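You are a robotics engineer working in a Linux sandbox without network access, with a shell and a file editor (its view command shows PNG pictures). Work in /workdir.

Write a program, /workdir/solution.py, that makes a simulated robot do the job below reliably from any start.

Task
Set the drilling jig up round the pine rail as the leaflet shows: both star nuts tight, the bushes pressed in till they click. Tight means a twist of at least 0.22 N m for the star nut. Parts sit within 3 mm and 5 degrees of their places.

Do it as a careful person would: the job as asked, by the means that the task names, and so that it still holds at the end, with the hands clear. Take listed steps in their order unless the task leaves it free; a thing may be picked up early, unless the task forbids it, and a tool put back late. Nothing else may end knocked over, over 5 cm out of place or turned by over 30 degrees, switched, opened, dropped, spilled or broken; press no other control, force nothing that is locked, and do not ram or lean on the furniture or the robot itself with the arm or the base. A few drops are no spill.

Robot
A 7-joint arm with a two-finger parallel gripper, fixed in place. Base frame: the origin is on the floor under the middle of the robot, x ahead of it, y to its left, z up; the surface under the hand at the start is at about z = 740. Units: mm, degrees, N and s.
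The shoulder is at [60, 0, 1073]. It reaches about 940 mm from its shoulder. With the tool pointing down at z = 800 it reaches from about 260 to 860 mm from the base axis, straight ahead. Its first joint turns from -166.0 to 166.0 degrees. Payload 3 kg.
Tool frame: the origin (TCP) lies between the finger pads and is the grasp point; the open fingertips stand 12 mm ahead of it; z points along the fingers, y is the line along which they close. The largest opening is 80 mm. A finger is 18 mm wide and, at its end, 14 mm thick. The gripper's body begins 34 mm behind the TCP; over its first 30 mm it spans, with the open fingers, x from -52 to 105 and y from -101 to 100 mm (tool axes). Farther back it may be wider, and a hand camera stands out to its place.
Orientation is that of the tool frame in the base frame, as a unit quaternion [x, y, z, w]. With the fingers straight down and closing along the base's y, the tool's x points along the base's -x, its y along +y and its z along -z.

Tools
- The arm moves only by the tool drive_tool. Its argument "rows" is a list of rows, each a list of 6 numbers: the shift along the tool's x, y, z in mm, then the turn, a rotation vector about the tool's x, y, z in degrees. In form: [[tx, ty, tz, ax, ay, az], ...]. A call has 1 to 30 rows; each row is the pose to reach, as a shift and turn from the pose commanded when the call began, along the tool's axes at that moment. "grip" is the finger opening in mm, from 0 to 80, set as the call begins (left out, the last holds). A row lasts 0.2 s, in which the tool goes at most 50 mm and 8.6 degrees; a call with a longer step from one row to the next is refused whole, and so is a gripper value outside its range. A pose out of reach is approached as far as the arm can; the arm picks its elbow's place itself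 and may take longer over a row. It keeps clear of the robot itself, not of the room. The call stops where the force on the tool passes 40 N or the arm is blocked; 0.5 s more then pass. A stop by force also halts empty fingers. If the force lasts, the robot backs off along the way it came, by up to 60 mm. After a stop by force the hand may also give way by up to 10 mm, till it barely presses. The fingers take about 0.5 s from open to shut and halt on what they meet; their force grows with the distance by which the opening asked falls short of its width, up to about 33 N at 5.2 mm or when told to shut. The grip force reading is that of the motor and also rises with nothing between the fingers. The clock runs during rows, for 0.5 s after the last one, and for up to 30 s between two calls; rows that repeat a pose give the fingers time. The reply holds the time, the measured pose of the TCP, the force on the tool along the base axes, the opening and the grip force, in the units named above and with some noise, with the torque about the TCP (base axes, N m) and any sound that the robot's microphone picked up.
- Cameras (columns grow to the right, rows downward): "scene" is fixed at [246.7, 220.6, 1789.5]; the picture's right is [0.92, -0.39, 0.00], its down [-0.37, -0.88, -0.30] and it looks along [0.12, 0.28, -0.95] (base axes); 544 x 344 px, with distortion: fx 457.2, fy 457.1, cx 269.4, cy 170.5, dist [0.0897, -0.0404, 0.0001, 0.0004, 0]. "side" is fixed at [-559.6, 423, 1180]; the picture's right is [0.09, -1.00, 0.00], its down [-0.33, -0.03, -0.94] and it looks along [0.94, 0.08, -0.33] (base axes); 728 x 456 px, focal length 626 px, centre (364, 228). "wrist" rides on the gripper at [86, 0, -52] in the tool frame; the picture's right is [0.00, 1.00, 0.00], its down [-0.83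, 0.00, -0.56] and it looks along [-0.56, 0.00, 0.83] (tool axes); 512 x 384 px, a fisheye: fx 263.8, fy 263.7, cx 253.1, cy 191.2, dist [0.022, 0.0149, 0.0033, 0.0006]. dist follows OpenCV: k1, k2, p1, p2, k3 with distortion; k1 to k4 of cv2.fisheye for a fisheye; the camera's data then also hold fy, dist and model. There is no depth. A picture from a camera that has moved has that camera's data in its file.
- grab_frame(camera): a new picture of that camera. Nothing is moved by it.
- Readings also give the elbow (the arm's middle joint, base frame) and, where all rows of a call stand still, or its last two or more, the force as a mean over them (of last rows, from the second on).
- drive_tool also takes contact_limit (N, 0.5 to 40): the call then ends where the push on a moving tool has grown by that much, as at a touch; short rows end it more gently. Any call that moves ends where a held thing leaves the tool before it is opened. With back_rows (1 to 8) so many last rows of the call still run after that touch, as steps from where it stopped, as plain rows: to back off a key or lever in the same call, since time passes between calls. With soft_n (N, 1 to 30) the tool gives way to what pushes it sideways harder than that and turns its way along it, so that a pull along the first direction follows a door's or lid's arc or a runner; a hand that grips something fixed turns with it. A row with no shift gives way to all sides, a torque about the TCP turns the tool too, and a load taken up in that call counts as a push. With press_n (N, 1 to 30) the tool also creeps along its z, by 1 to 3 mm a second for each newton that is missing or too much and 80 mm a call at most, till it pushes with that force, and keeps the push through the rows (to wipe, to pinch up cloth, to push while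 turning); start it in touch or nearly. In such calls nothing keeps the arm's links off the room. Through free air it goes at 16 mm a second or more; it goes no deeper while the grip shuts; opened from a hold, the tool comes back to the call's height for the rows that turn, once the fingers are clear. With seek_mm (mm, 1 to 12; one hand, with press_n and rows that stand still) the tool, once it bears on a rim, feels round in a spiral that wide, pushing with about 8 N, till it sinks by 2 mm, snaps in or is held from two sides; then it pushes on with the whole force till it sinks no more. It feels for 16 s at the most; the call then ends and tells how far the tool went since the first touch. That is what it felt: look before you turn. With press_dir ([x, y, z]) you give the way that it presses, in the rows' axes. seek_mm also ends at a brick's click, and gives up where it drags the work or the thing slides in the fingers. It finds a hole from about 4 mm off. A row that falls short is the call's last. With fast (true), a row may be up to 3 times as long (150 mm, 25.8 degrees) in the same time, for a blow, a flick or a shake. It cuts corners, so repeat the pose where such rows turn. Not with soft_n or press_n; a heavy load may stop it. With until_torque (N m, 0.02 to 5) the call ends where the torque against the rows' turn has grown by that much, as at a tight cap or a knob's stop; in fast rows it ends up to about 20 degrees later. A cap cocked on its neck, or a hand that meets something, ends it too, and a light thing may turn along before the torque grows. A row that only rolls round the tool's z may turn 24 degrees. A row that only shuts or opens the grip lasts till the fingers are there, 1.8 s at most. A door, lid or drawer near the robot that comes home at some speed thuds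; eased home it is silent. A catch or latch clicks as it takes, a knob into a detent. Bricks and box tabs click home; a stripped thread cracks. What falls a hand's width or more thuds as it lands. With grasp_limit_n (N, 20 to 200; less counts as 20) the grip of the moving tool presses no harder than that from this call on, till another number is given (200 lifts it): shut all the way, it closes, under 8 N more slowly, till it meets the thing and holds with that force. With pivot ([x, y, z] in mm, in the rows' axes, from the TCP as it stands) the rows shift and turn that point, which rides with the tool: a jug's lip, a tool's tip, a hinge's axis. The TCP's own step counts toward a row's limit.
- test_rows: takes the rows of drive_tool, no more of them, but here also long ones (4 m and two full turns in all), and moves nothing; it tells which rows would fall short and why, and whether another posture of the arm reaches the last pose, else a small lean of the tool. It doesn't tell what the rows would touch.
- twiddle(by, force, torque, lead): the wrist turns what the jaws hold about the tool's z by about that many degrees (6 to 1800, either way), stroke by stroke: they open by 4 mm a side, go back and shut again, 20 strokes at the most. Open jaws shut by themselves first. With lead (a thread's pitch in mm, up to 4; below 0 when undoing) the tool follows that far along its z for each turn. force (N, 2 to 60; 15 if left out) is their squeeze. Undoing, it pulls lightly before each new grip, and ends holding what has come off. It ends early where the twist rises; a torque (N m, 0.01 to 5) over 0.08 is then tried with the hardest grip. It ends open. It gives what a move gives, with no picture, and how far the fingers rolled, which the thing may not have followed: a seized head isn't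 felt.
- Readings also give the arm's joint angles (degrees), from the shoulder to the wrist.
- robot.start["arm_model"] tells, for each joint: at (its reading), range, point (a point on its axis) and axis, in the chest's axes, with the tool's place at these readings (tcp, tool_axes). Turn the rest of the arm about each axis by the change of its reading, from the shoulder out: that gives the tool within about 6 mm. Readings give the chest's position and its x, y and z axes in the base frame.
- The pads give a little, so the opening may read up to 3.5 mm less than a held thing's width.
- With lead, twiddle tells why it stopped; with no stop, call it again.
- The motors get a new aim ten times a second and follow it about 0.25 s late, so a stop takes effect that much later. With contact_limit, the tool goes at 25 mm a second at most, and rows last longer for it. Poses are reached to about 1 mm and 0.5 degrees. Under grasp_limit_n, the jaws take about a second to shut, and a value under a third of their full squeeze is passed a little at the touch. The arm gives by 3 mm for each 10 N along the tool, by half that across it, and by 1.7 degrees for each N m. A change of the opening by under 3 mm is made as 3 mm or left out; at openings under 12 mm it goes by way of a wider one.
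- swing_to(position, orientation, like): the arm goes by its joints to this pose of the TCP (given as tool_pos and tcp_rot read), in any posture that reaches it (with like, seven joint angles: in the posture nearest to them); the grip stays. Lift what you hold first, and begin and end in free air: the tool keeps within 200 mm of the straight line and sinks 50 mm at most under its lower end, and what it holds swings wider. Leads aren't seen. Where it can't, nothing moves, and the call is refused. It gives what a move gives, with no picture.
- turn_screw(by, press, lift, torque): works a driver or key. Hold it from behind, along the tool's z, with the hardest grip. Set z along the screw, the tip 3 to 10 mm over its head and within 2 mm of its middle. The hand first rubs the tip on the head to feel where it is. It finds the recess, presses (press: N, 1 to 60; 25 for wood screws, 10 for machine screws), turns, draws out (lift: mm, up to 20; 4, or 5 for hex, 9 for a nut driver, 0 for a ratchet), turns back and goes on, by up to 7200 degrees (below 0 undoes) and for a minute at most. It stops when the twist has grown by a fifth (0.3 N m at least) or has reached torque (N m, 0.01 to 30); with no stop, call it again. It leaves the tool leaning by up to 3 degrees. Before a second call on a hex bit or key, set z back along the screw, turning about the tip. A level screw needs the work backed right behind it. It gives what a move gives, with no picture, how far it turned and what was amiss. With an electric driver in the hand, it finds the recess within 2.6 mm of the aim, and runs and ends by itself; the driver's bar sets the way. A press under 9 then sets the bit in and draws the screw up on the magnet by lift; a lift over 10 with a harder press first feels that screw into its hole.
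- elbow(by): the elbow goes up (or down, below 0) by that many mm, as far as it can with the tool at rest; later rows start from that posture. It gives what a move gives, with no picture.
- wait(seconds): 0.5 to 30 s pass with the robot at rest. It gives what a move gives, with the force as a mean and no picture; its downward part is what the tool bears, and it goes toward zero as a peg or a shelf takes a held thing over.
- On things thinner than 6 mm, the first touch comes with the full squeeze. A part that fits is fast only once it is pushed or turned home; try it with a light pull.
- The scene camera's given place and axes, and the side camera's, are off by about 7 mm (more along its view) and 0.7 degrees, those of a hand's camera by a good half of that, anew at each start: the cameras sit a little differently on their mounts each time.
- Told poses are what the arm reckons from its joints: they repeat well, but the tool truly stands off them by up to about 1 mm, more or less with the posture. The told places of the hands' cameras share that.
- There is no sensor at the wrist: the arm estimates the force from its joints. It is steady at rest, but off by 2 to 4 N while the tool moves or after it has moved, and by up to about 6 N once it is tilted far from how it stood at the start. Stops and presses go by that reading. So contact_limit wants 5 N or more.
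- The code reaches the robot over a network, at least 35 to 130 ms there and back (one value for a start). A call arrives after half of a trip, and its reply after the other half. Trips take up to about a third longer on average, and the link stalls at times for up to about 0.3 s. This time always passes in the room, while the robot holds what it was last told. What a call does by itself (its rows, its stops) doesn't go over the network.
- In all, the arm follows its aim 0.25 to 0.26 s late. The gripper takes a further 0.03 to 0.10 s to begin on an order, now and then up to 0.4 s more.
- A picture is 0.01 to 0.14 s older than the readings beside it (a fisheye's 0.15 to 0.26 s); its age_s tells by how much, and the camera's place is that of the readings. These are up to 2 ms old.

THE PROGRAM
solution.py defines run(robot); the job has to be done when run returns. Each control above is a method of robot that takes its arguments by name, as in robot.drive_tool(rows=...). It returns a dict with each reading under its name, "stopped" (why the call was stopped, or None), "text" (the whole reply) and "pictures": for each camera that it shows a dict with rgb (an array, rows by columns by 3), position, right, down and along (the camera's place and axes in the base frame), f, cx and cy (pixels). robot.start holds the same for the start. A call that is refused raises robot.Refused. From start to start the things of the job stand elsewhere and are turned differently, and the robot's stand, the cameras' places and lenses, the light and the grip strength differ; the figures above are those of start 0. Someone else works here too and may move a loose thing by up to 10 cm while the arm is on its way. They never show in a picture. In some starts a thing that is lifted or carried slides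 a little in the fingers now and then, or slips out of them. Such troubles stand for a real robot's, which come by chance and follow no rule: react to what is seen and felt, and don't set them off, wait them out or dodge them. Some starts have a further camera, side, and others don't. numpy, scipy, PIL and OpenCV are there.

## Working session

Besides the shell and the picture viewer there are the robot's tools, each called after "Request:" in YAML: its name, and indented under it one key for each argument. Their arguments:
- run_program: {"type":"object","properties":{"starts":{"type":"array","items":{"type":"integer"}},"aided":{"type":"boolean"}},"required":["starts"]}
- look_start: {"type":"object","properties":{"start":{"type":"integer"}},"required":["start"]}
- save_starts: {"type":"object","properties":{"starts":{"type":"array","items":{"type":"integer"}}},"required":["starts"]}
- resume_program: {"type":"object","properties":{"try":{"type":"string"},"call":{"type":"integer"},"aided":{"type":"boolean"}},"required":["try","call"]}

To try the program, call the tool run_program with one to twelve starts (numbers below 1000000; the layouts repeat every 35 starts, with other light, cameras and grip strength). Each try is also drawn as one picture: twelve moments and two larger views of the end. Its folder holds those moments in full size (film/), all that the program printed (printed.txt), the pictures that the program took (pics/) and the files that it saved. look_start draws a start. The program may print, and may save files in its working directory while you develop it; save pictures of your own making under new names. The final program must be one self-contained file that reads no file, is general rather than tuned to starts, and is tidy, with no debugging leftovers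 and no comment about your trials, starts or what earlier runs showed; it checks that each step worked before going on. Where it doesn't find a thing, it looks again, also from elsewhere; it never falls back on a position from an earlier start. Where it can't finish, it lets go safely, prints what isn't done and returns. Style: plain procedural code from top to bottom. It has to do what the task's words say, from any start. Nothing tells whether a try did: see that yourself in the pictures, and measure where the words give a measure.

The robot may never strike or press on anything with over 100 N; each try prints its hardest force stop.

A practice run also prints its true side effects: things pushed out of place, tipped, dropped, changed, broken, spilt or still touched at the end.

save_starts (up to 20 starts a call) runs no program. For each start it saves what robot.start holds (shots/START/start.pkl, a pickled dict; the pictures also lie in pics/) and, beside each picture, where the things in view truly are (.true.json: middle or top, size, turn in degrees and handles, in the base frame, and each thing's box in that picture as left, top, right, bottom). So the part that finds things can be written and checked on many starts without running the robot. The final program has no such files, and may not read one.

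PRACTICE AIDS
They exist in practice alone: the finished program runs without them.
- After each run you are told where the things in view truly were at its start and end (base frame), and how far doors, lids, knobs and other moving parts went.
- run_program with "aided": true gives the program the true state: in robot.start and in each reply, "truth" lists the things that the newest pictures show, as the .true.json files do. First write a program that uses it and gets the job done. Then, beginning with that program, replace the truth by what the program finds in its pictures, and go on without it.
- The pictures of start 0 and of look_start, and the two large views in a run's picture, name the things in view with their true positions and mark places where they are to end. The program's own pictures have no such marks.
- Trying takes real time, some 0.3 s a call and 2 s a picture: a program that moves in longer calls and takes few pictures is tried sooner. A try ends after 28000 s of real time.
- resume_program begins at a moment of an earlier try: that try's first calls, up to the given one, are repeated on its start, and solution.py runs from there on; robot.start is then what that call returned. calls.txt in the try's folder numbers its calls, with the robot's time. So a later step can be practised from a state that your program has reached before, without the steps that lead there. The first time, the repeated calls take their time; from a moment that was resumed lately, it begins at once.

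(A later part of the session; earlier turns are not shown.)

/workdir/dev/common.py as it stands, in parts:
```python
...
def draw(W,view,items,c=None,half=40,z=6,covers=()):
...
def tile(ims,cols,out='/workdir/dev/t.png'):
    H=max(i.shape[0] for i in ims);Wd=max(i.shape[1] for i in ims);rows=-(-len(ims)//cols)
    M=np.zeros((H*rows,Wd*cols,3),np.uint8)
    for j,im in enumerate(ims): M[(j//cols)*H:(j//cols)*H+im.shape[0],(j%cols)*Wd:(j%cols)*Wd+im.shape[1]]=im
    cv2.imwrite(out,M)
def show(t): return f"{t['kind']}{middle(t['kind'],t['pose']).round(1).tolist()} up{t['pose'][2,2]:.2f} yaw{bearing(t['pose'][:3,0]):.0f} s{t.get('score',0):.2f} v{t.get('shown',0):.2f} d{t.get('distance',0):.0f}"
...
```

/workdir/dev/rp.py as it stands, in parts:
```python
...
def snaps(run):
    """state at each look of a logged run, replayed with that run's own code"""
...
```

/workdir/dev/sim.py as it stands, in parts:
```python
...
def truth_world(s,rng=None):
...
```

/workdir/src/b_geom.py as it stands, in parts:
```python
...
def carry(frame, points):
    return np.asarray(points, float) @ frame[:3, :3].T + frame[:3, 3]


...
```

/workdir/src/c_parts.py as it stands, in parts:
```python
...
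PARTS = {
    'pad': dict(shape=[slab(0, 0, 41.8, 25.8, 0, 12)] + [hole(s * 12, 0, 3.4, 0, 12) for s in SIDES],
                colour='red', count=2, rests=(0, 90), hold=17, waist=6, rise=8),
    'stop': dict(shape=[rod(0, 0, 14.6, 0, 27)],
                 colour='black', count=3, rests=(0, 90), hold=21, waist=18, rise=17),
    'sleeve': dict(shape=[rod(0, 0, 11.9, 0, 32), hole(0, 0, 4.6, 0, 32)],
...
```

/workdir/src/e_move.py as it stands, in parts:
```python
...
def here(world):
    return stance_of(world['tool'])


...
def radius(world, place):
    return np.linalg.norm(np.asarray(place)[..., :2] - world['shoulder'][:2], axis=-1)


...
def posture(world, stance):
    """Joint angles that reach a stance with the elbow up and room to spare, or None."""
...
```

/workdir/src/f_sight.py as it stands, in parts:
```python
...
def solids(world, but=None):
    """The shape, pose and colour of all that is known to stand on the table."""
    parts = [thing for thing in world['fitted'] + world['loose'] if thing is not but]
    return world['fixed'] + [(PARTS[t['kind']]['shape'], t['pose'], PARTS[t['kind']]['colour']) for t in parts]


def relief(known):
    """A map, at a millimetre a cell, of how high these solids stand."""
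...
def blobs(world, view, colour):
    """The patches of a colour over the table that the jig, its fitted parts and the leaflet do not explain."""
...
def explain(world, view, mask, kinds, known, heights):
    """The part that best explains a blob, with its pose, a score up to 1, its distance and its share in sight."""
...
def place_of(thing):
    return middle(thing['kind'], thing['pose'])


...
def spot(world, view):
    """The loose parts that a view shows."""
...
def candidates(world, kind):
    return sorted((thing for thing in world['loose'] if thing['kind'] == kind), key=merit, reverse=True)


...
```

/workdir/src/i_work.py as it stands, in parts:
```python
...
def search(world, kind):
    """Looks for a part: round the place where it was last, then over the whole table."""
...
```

View /workdir/dev/t.png

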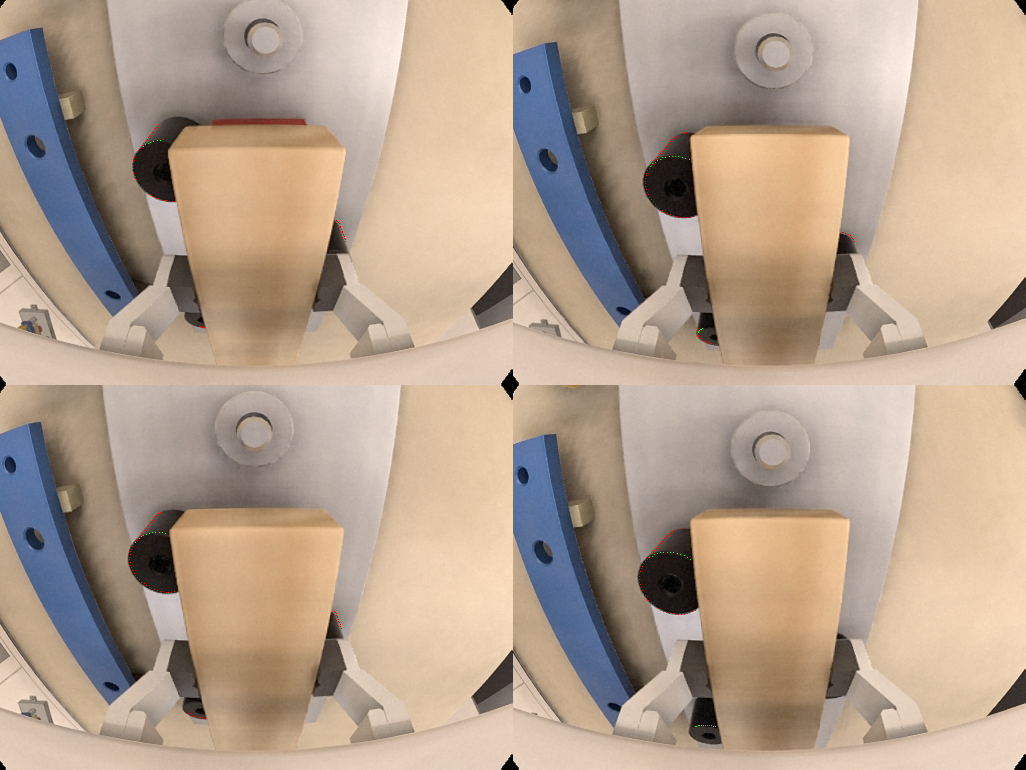

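```bash
cd /workdir; python3 - <<'E'
import glob,re,numpy as np
for f in sorted(glob.glob('runs/0[12]*/trace.txt')):
    for l in open(f):
        m=re.search(r'pick_up: (\w+)(\[.*?\]).*-> (\[.*?\])',l)
        if m:
            d=np.linalg.norm(np.subtract(eval(m[2])[:2],eval(m[3])[:2]))
            if d>(36 if m[1]=='rail' else 9): print(f[5:-10],round(d),l[:130].strip())
E
sed -n '33,200p' runs/021_start5/trace.txt | grep -v measure_hold | cut -c1-160 | tail -12
cat > dev/q10.py <<'E'
exec(open('/workdir/dev/rp.py').read())
S,log=snaps('021_start21');W=S[-1]['w'];t=candidates(W,'rail')[0];print(W['shoulder'],show(t))
for sh in (0,60,85):
  p=carry(t['pose'],(-sh,0,17))
  for hd in (188,8):
    print(sh,hd,p.round(),round(radius(W,p)),[(l,r) for l in (0,20,30,40,50,-30,-45) for r in (0,7,-7) if posture(W,np.r_[p,hd,l,r]) is not None])
for z in (17,):
  for l in (0,10,20,30,35,45,55):
    print(l,max(r for r in range(700,1000,5) if posture(W,np.r_[W['shoulder'][:2]+(0,r),z,90,l,0]) is not None),max([0]+[r for r in range(700,1000,5) if posture(W,np.r_[W['shoulder'][:2]+(0,r),z,270,-l,0]) is not None]),end=' | ')
E
python3 dev/q10.py
```

```text
021_start14 63 [136 235s] pick_up: sleeve[-313.2, 158.7, 16.0] up1.00 yaw-0 s0.96 -> [-252.1, 145.1, 27.0, 90.0, 0.0, 0.0] direct=True m7 cost 2
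021_start2 12 [70 119s] pick_up: pad[33.3, 160.5, 6.0] up1.00 yaw-178 s0.70 -> [32.7, 172.6, 17.0, -267.9, 0.0, 0.0] direct=False m7 cost 107
021_start2 44 [173 297s] pick_up: rail[-339.3, -137.9, 10.0] up1.00 yaw96 s0.80 -> [-326.3, -180.4, 17.0, -258.8, 0.0, 0.0] direct=True m7 cost
021_start3 56 [173 284s] pick_up: sleeve[-206.3, 160.9, 11.9] up0.00 yaw-141 s0.94 -> [-234.3, 209.2, 17.9, -234.6, 35.0, 0.0] direct=False m7 c
021_start8 51 [36 61s] pick_up: pad[-304.5, 213.4, 6.0] up1.00 yaw-171 s0.98 -> [-354.6, 223.6, 17.0, -178.0, 10.0, 0.0] direct=False m7 cost 11
[433 587s] put_down: [359.6, 60.0, 80.4, 51.5, 9.9, -0.0]
[441 598s] pick_up: stop[358.9, 60.9, 13.8] up1.00 yaw51 s0.70 -> [358.8, 61.5, 21.0, 45.0, 10.0, 0.0] direct=False m7 cost 116
[445 606s] put_down: [360.7, 59.8, 80.4, 51.4, 10.1, -0.0]
[453 617s] pick_up: stop[360.0, 60.9, 14.1] up1.00 yaw51 s0.70 -> [359.7, 61.2, 21.0, 45.0, 10.0, 0.0] direct=False m7 cost 116
[457 625s] put_down: [360.2, 60.5, 80.7, 51.4, 10.2, 0.2]
[465 636s] pick_up: stop[359.1, 60.3, 13.8] up1.00 yaw51 s0.70 -> [358.9, 60.9, 21.0, 45.0, 10.0, 0.0] direct=False m7 cost 116
[469 644s] put_down: [360.2, 59.9, 80.7, 51.7, 10.2, -0.1]
[477 655s] pick_up: stop[359.3, 61.0, 13.7] up1.00 yaw51 s0.70 -> [359.0, 61.4, 21.0, 45.0, 10.0, 0.0] direct=False m7 cost 116
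[481 663s] put_down: [359.5, 60.6, 80.7, 51.6, 10.1, 0.1]
[489 674s] pick_up: stop[359.1, 61.3, 13.7] up1.00 yaw51 s0.70 -> [358.8, 61.7, 21.0, 45.0, 10.0, 0.0] direct=False m7 cost 116
[493 682s] put_down: [359.6, 60.0, 81.9, 51.9, 9.9, 0.2]
cpu 36Traceback (most recent call last):
  File "/workdir/dev/q10.py", line 2, in <module>
    S,log=snaps('021_start21');W=S[-1]['w'];t=candidates(W,'rail')[0];print(W['shoulder'],show(t))
                                              ~~~~~~~~~~~~~~~~~~~~^^^
IndexError: list index out of range
```

```bash
cd /workdir; sed -i "s/W=S\[-1\]\['w'\]/W=S[20]['w']/" dev/q10.py; python3 dev/q10.py; python3 - <<'E'
exec(open('/workdir/dev/sim.py').read().split("if __name__")[0])
R=[]
for s in range(35):
    W=truth_world(s);R.append((s,W['shoulder'][:2].round().astype(int).tolist(),int(max(radius(W,place_of(t)) for t in W['loose']))))
print(R)
E
```

```text
[  -3.83024099 -589.40619673  333.07278337] rail[-308.0, 184.2, 10.0] up1.00 yaw-172 s0.99 v1.00 d362
0 188 [-308.  184.   17.] 831 []
0 8 [-308.  184.   17.] 831 []
60 188 [-249.  193.   17.] 820 [(0, -7), (20, -7), (30, -7)]
60 8 [-249.  193.   17.] 820 [(0, 7), (-30, 7)]
85 188 [-224.  197.   17.] 816 [(0, -7), (20, -7), (30, -7)]
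85 8 [-224.  197.   17.] 816 [(0, 7), (-30, 7)]
0 795 795 | 10 825 825 | 20 855 855 | 30 870 870 | 35 880 880 | 45 885 885 | 55 885 885 | no leaflet
no leaflet
no leaflet
no leaflet
no leaflet
no leaflet
no leaflet
no leaflet
no leaflet
no leaflet
no leaflet
no leaflet
no leaflet
no leaflet
no leaflet
no leaflet
no leaflet
no leaflet
no leaflet
no leaflet
no leaflet
no leaflet
no leaflet
no leaflet
no leaflet
no leaflet
no leaflet
no leaflet
no leaflet
no leaflet
no leaflet
no leaflet
no leaflet
no leaflet
no leaflet
[(0, [147, -590], 829), (1, [247, -590], 871), (2, [5, -522], 786), (3, [-153, -590], 875), (4, [147, -590], 875), (5, [-153, -590], 867), (6, [-45, -522], 739), (7, [147, -590], 789), (8, [-45, -522], 832), (9, [-3, -590], 807), (10, [-52, -639], 832), (11, [5, -522], 760), (12, [-153, -590], 817), (13, [-52, -590], 819), (14, [-45, -522], 758), (15, [105, -572], 888), (16, [48, -640], 839), (17, [-3, -639], 881), (18, [-102, -589], 828), (19, [-52, -590], 793), (20, [155, -522], 848), (21, [-3, -590], 831), (22, [-45, -522], 795), (23, [5, -522], 764), (24, [5, -522], 836), (25, [-45, -522], 803), (26, [-87, -540], 768), (27, [-52, -590], 825), (28, [-95, -522], 798), (29, [-2, -640], 870), (30, [-95, -522], 758), (31, [-95, -522], 878), (32, [-145, -522], 769), (33, [-3, -590], 791), (34, [-145, -522], 828)]
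```

```bash
cd /workdir; cat > dev/q11.py <<'E'
exec(open('/workdir/dev/rp.py').read())
S,log=snaps('021_start2');ims=[]
for s in S:
    if s['i'] in (42,44):
        W,v=s['w'],s['view'];print(s['i'],here(W).round(),[show(t) for t in spot(W,v)])
        known=solids(dict(W,loose=[]))
        print([show(t) for t in (explain(W,v,m,['pad'],known,relief(known)) for m in blobs(W,v,'red')) if t])
        ims.append(draw(W,v,[(PARTS[t['kind']]['shape'],t['pose']) for t in W['loose']],z=1))
tile(ims,2)
E
python3 dev/q11.py
```

```text
44 [-352.   70.   78. -129.    0.   -0.] ['sleeve[-222.0, 22.4, 16.0] up1.00 yaw0 s0.87 v0.96 d180', 'sleeve[-204.2, -1.3, 11.9] up0.00 yaw-91 s0.68 v0.69 d204', 'pad[-352.5, 70.8, 6.0] up1.00 yaw51 s0.99 v1.00 d153']
['pad[-352.5, 70.8, 6.0] up1.00 yaw51 s0.99 v1.00 d153']
```

View /workdir/dev/t.png

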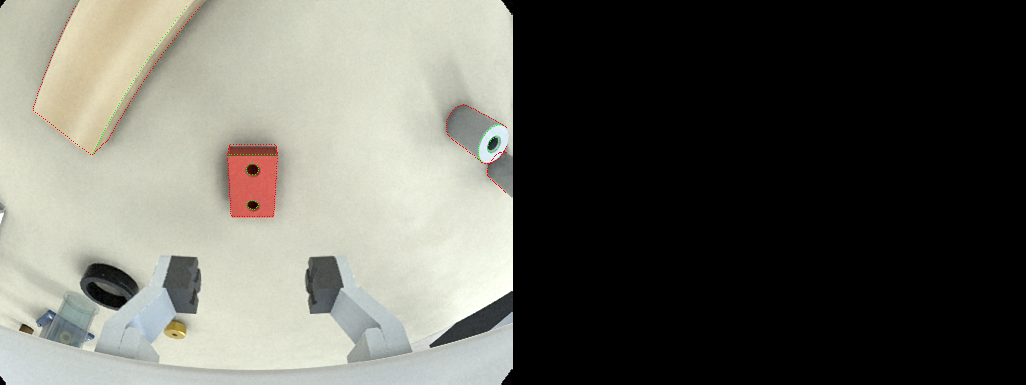

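```bash
cd /workdir && ls && wc -l src/*.py dev/tail.py && cat mk.sh && cat src/a_head.py src/b_geom.py src/c_parts.py
```

```text
dev
mk.sh
pics
runs
shots
solution.py
src
src_old
start0
   11 src/a_head.py
  147 src/b_geom.py
   67 src/c_parts.py
  147 src/d_cam.py
  159 src/e_move.py
  295 src/f_sight.py
  136 src/g_survey.py
  170 src/h_plan.py
  303 src/i_work.py
   54 dev/tail.py
 1489 total
#!/bin/sh
cd /workdir
if [ "$1" = clean ]; then cat src/*.py > solution.py; else cat src/*.py dev/tail.py > solution.py; fi
python3 -c "import ast;ast.parse(open('solution.py').read())" && wc -l solution.py
"""Sets the drilling jig up round the pine rail, in the leaflet's order.

Lengths are in mm. A pose is a 4 x 4 matrix. The jig's frame lies on the table under the middle of the
base, x along the rail, y toward the leaflet, z up. Everything is measured with the hand camera, by
fitting the edges of the parts' shapes to its pictures; the camera's mount is calibrated on the base.
"""
import cv2
import numpy as np
from scipy.ndimage import median_filter
from scipy.spatial.transform import Rotation


# ---------------------------------------------------------------- poses and shapes

def pose(place=(0, 0, 0), turn=(0, 0, 0)):
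    """Pose from a place and a rotation vector in degrees."""
    out = np.eye(4)
    out[:3, :3] = cv2.Rodrigues(np.radians(np.array(turn, float)))[0]
    out[:3, 3] = place
    return out


def inverse(frame):
    out = np.eye(4)
    out[:3, :3] = frame[:3, :3].T
    out[:3, 3] = -frame[:3, :3].T @ frame[:3, 3]
    return out


def carry(frame, points):
    return np.asarray(points, float) @ frame[:3, :3].T + frame[:3, 3]


def turn_of(frame):
    return Rotation.from_matrix(frame[:3, :3]).as_rotvec(degrees=True)


def bearing(vector):
    return np.degrees(np.arctan2(vector[1], vector[0]))


def wrap(angle, period=360):
    return (angle + period / 2) % period - period / 2


def unit(vectors):
    return vectors / (np.linalg.norm(vectors, axis=-1, keepdims=True) + 1e-12)


def rod(x, y, radius, low, high):
    """An upright cylinder."""
    return {'at': np.array([x, y], float), 'radius': radius, 'low': low, 'high': high}


def slab(x, y, length, width, low, high):
    """An upright box."""
    return {'at': np.array([x, y], float), 'half': np.array([length, width]) / 2, 'low': low, 'high': high}


def hole(x, y, radius, low, high):
    """An upright bore, of which only the rims count."""
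    return dict(rod(x, y, radius, low, high), hole=True)


def rim(piece, step):
    """Points round a piece's outline, about a step apart, and their outward normals."""
    if 'half' in piece:
        corners = np.array([[1, -1], [1, 1], [-1, 1], [-1, -1], [1, -1]]) * piece['half']
        points, normals = [], []
        for a, b in zip(corners[:-1], corners[1:]):
            count = max(2, int(np.linalg.norm(b - a) / step))
            points.append(a + (b - a) * ((np.arange(count) + 0.5) / count)[:, None])
            normals.append(np.tile(unit(np.array([b[1] - a[1], a[0] - b[0]])), (count, 1)))
        return np.vstack(points) + piece['at'], np.vstack(normals)
    angle = np.linspace(0, 2 * np.pi, max(12, int(7 * piece['radius'] / step)), endpoint=False)
    radius = piece['radius'] + piece.get('lobes', 0) * np.cos(6 * angle)
    points = radius[:, None] * np.c_[np.cos(angle), np.sin(angle)]
    along = np.roll(points, -1, 0) - np.roll(points, 1, 0)
    return points + piece['at'], unit(np.c_[along[:, 1], -along[:, 0]])


def shape_points(shape, step=3):
    """Points on the upper and lower rims of a shape's solid pieces."""
    return np.vstack([np.c_[points, np.full(len(points), z)] for piece in shape if not piece.get('hole')
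                      for points in rim(piece, step)[:1] for z in (piece['low'], piece['high'])])


def uprights(piece, eye):
    """The places and outward normals of a piece's upright edges that show from an eye."""
    if 'half' in piece:
        signs = np.array([[1, -1], [1, 1], [-1, 1], [-1, -1]])
        points = signs * piece['half'] + piece['at']
        facing = signs * (eye[:2] - points) > 0
        keep = facing.sum(1) == 1
        return points[keep], signs[keep] * 0.7071
    if 'lobes' in piece:
        points, normals = rim(piece, 0.5)
        facing = np.sum(normals * (eye[:2] - points), 1) > 0
        keep = (facing != np.roll(facing, 1)) & (np.linalg.norm(points - piece['at'], axis=1) > piece['radius'])
        return points[keep], normals[keep]
    away = eye[:2] - piece['at']
    spread = np.arccos(min(1.0, piece['radius'] / (np.linalg.norm(away) + 1e-9)))
    angle = np.arctan2(away[1], away[0]) + np.array([-spread, spread] if spread > 0.5 else [])
    normals = np.c_[np.cos(angle), np.sin(angle)]
    return piece['at'] + piece['radius'] * normals, normals


def shape_edges(shape, eye, step):
    """Edge points of a shape seen from an eye: places, tangents, outward directions, whether on the outline."""
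    found = []
    for piece in shape:
        points, normals = rim(piece, step)
        side = np.sum(normals * (eye[:2] - points), 1) > 0
        count = len(points)
        for z, sign in ((piece['high'], 1), (piece['low'], -1)):
            face = sign * (eye[2] - z) > 0
            keep = np.full(count, face) if piece.get('hole') else side | face
            outward = np.c_[normals, np.full(count, sign * (0.0 if face else 1.0))]
            block = np.c_[points, np.full(count, z), -normals[:, 1], normals[:, 0], np.zeros(count),
                          outward, (side != face) & (not piece.get('hole'))]
            found.append(block[keep])
        if not piece.get('hole'):
            levels = np.arange(piece['low'] + step / 2, piece['high'], step)
            for point, normal in zip(*uprights(piece, eye)):
                block = np.tile(np.r_[point, 0, 0, 0, 1, normal, 0, 1], (len(levels), 1))
                block[:, 2] = levels
                found.append(block)
    table = np.vstack(found)
    return table[:, :3], table[:, 3:6], table[:, 6:9], table[:, 9] > 0


def entry(shape, frame, eye, points, grow=0.0):
    """How far along each line from the eye to a point it first meets the shape (1 at the point, inf if never)."""
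    back = inverse(frame)
    start = carry(back, eye)
    line = carry(back, points) - start
    line[np.abs(line) < 1e-9] = 1e-9
    first = np.full(line.shape[:-1], np.inf)
    for piece in shape:
        if piece.get('hole'):
            continue
        origin = start[:2] - piece['at']
        a, b = (piece['low'] - grow - start[2]) / line[..., 2], (piece['high'] + grow - start[2]) / line[..., 2]
        near, far = np.minimum(a, b), np.maximum(a, b)
        if 'half' in piece:
            for k in (0, 1):
                half = piece['half'][k] + grow
                a, b = (-half - origin[k]) / line[..., k], (half - origin[k]) / line[..., k]
                near, far = np.maximum(near, np.minimum(a, b)), np.minimum(far, np.maximum(a, b))
        else:
            square = line[..., 0] ** 2 + line[..., 1] ** 2
            middle = -(line[..., :2] @ origin) / square
            room = middle ** 2 - (origin @ origin - (piece['radius'] + grow) ** 2) / square
            root = np.sqrt(np.maximum(room, 0))
            near, far = np.maximum(near, middle - root), np.where(room > 0, np.minimum(far, middle + root), -1)
        first = np.where((near < far) & (far > 0), np.minimum(first, near), first)
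    return first


# ---------------------------------------------------------------- the jig and its parts

TABLE_HEIGHT = 740.0
SIDES = (-1, 1)
DECK = 16.0
STUD_X, STUD_TOP = 113.0, 69.5
PAD_X, STOP_Y, BUSH_X = 62.0, 38.3, 70.0
STOP_PLACES = [(-PAD_X, STOP_Y), (PAD_X, STOP_Y), (0.0, -STOP_Y)]
BASE = ([slab(0, 0, 299.5, 129.5, 0, DECK)]
        + [rod(s * STUD_X, 0, 3.9, DECK, STUD_TOP) for s in SIDES]
        + [rod(s * PAD_X, t * 12, 2.8, DECK, 23.6) for s in SIDES for t in SIDES]
        + [rod(x, y, 3.9, DECK, 33) for x, y in STOP_PLACES])
TABS = [slab(s * 160, 0, 23, 24, 0, 5) for s in SIDES] + [rod(s * 160, 0, 5.5, 5, 9) for s in SIDES]
RACKS = ([slab(255, 23, 110, 42, 0, 14)] + [slab(s * 84, 123, 12, 56, 0, 14) for s in SIDES]
         + [slab(s * 84, 123 + t * 24.5, 12, 7, 14, 20) for s in SIDES for t in SIDES])
# The leaflet is a tent card. Its frame lies in its bottom edge and leans back with its face.
LEAFLET_WIDTH, LEAFLET_LEAN = 420.0, 26.5
LEAFLET_FACE = [slab(0, 0.5, LEAFLET_WIDTH, 1, 0, 297)]
LEAFLET = [slab(0, 77, LEAFLET_WIDTH + 12, 150, 0, 300)]

# Each part stands on z = 0 of its own frame, the way up that it is fitted, with its length along x.
# rests: the turns about x in which it can lie on a level top. hold: the height of the grasp point when it
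# is fitted. waist: where it is taken when it lies otherwise. rise: how far it goes down on to its seat.
PARTS = {
    'pad': dict(shape=[slab(0, 0, 41.8, 25.8, 0, 12)] + [hole(s * 12, 0, 3.4, 0, 12) for s in SIDES],
                colour='red', count=2, rests=(0, 90), hold=17, waist=6, rise=8),
    'stop': dict(shape=[rod(0, 0, 14.6, 0, 27)],
                 colour='black', count=3, rests=(0, 90), hold=21, waist=18, rise=17),
    'sleeve': dict(shape=[rod(0, 0, 11.9, 0, 32), hole(0, 0, 4.6, 0, 32)],
                   colour='grey', count=2, rests=(0, 90), hold=27, waist=19, rise=54),
    'rail': dict(shape=[slab(0, 0, 199.8, 44.8, 0, 20)],
                 colour='wood', count=1, rests=(0, 90), hold=17, waist=10, rise=20),
    'plate': dict(shape=[slab(0, 0, 259.8, 39.8, 0, 10)] + [hole(s * STUD_X, 0, 4.4, 0, 10) for s in SIDES]
                  + [hole(s * BUSH_X, 0, 7.0, 0, 10) for s in SIDES],
                  colour='blue', count=1, rests=(0,), hold=13.5, waist=5, rise=22),
    'nut': dict(shape=[rod(0, 0, 9.5, 0, 15.5), dict(rod(0, 0, 17.5, 15.5, 28), lobes=2.2)],
                colour='yellow', count=2, rests=(0, 62, 90, 180), hold=26, waist=22, rise=5),
    'bush': dict(shape=[rod(0, 0, 6.5, 0, 9.5), rod(0, 0, 11.8, 9.5, 23)],
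                 colour='yellow', count=2, rests=(0, 90, 180), hold=23, waist=17.5, rise=9),
}
ROUND = ('stop', 'sleeve', 'nut', 'bush')
HEADED = ('nut', 'bush')
POINTS = {kind: shape_points(part['shape']) for kind, part in PARTS.items()}
SIZE = {kind: np.ptp(points, axis=0) for kind, points in POINTS.items()}


def middle(kind, frame):
    return carry(frame, (0, 0, SIZE[kind][2] / 2))


def lowest(kind, frame):
    return carry(frame, POINTS[kind])[:, 2].min()


def resting(kind, rest, yaw, place):
    """The pose of a part that lies on a level top, its middle over a place of that top."""
    frame = pose(turn=(0, 0, yaw)) @ pose(turn=(rest, 0, 0))
    frame[:3, 3] = np.subtract(place, np.r_[middle(kind, frame)[:2], lowest(kind, frame)])
    return frame


def nudged(kind, frame, shift, turn):
    """A part's pose, shifted and turned about its middle."""
    centre = middle(kind, frame)
    return pose(centre + shift, turn) @ pose(-centre) @ frame
```

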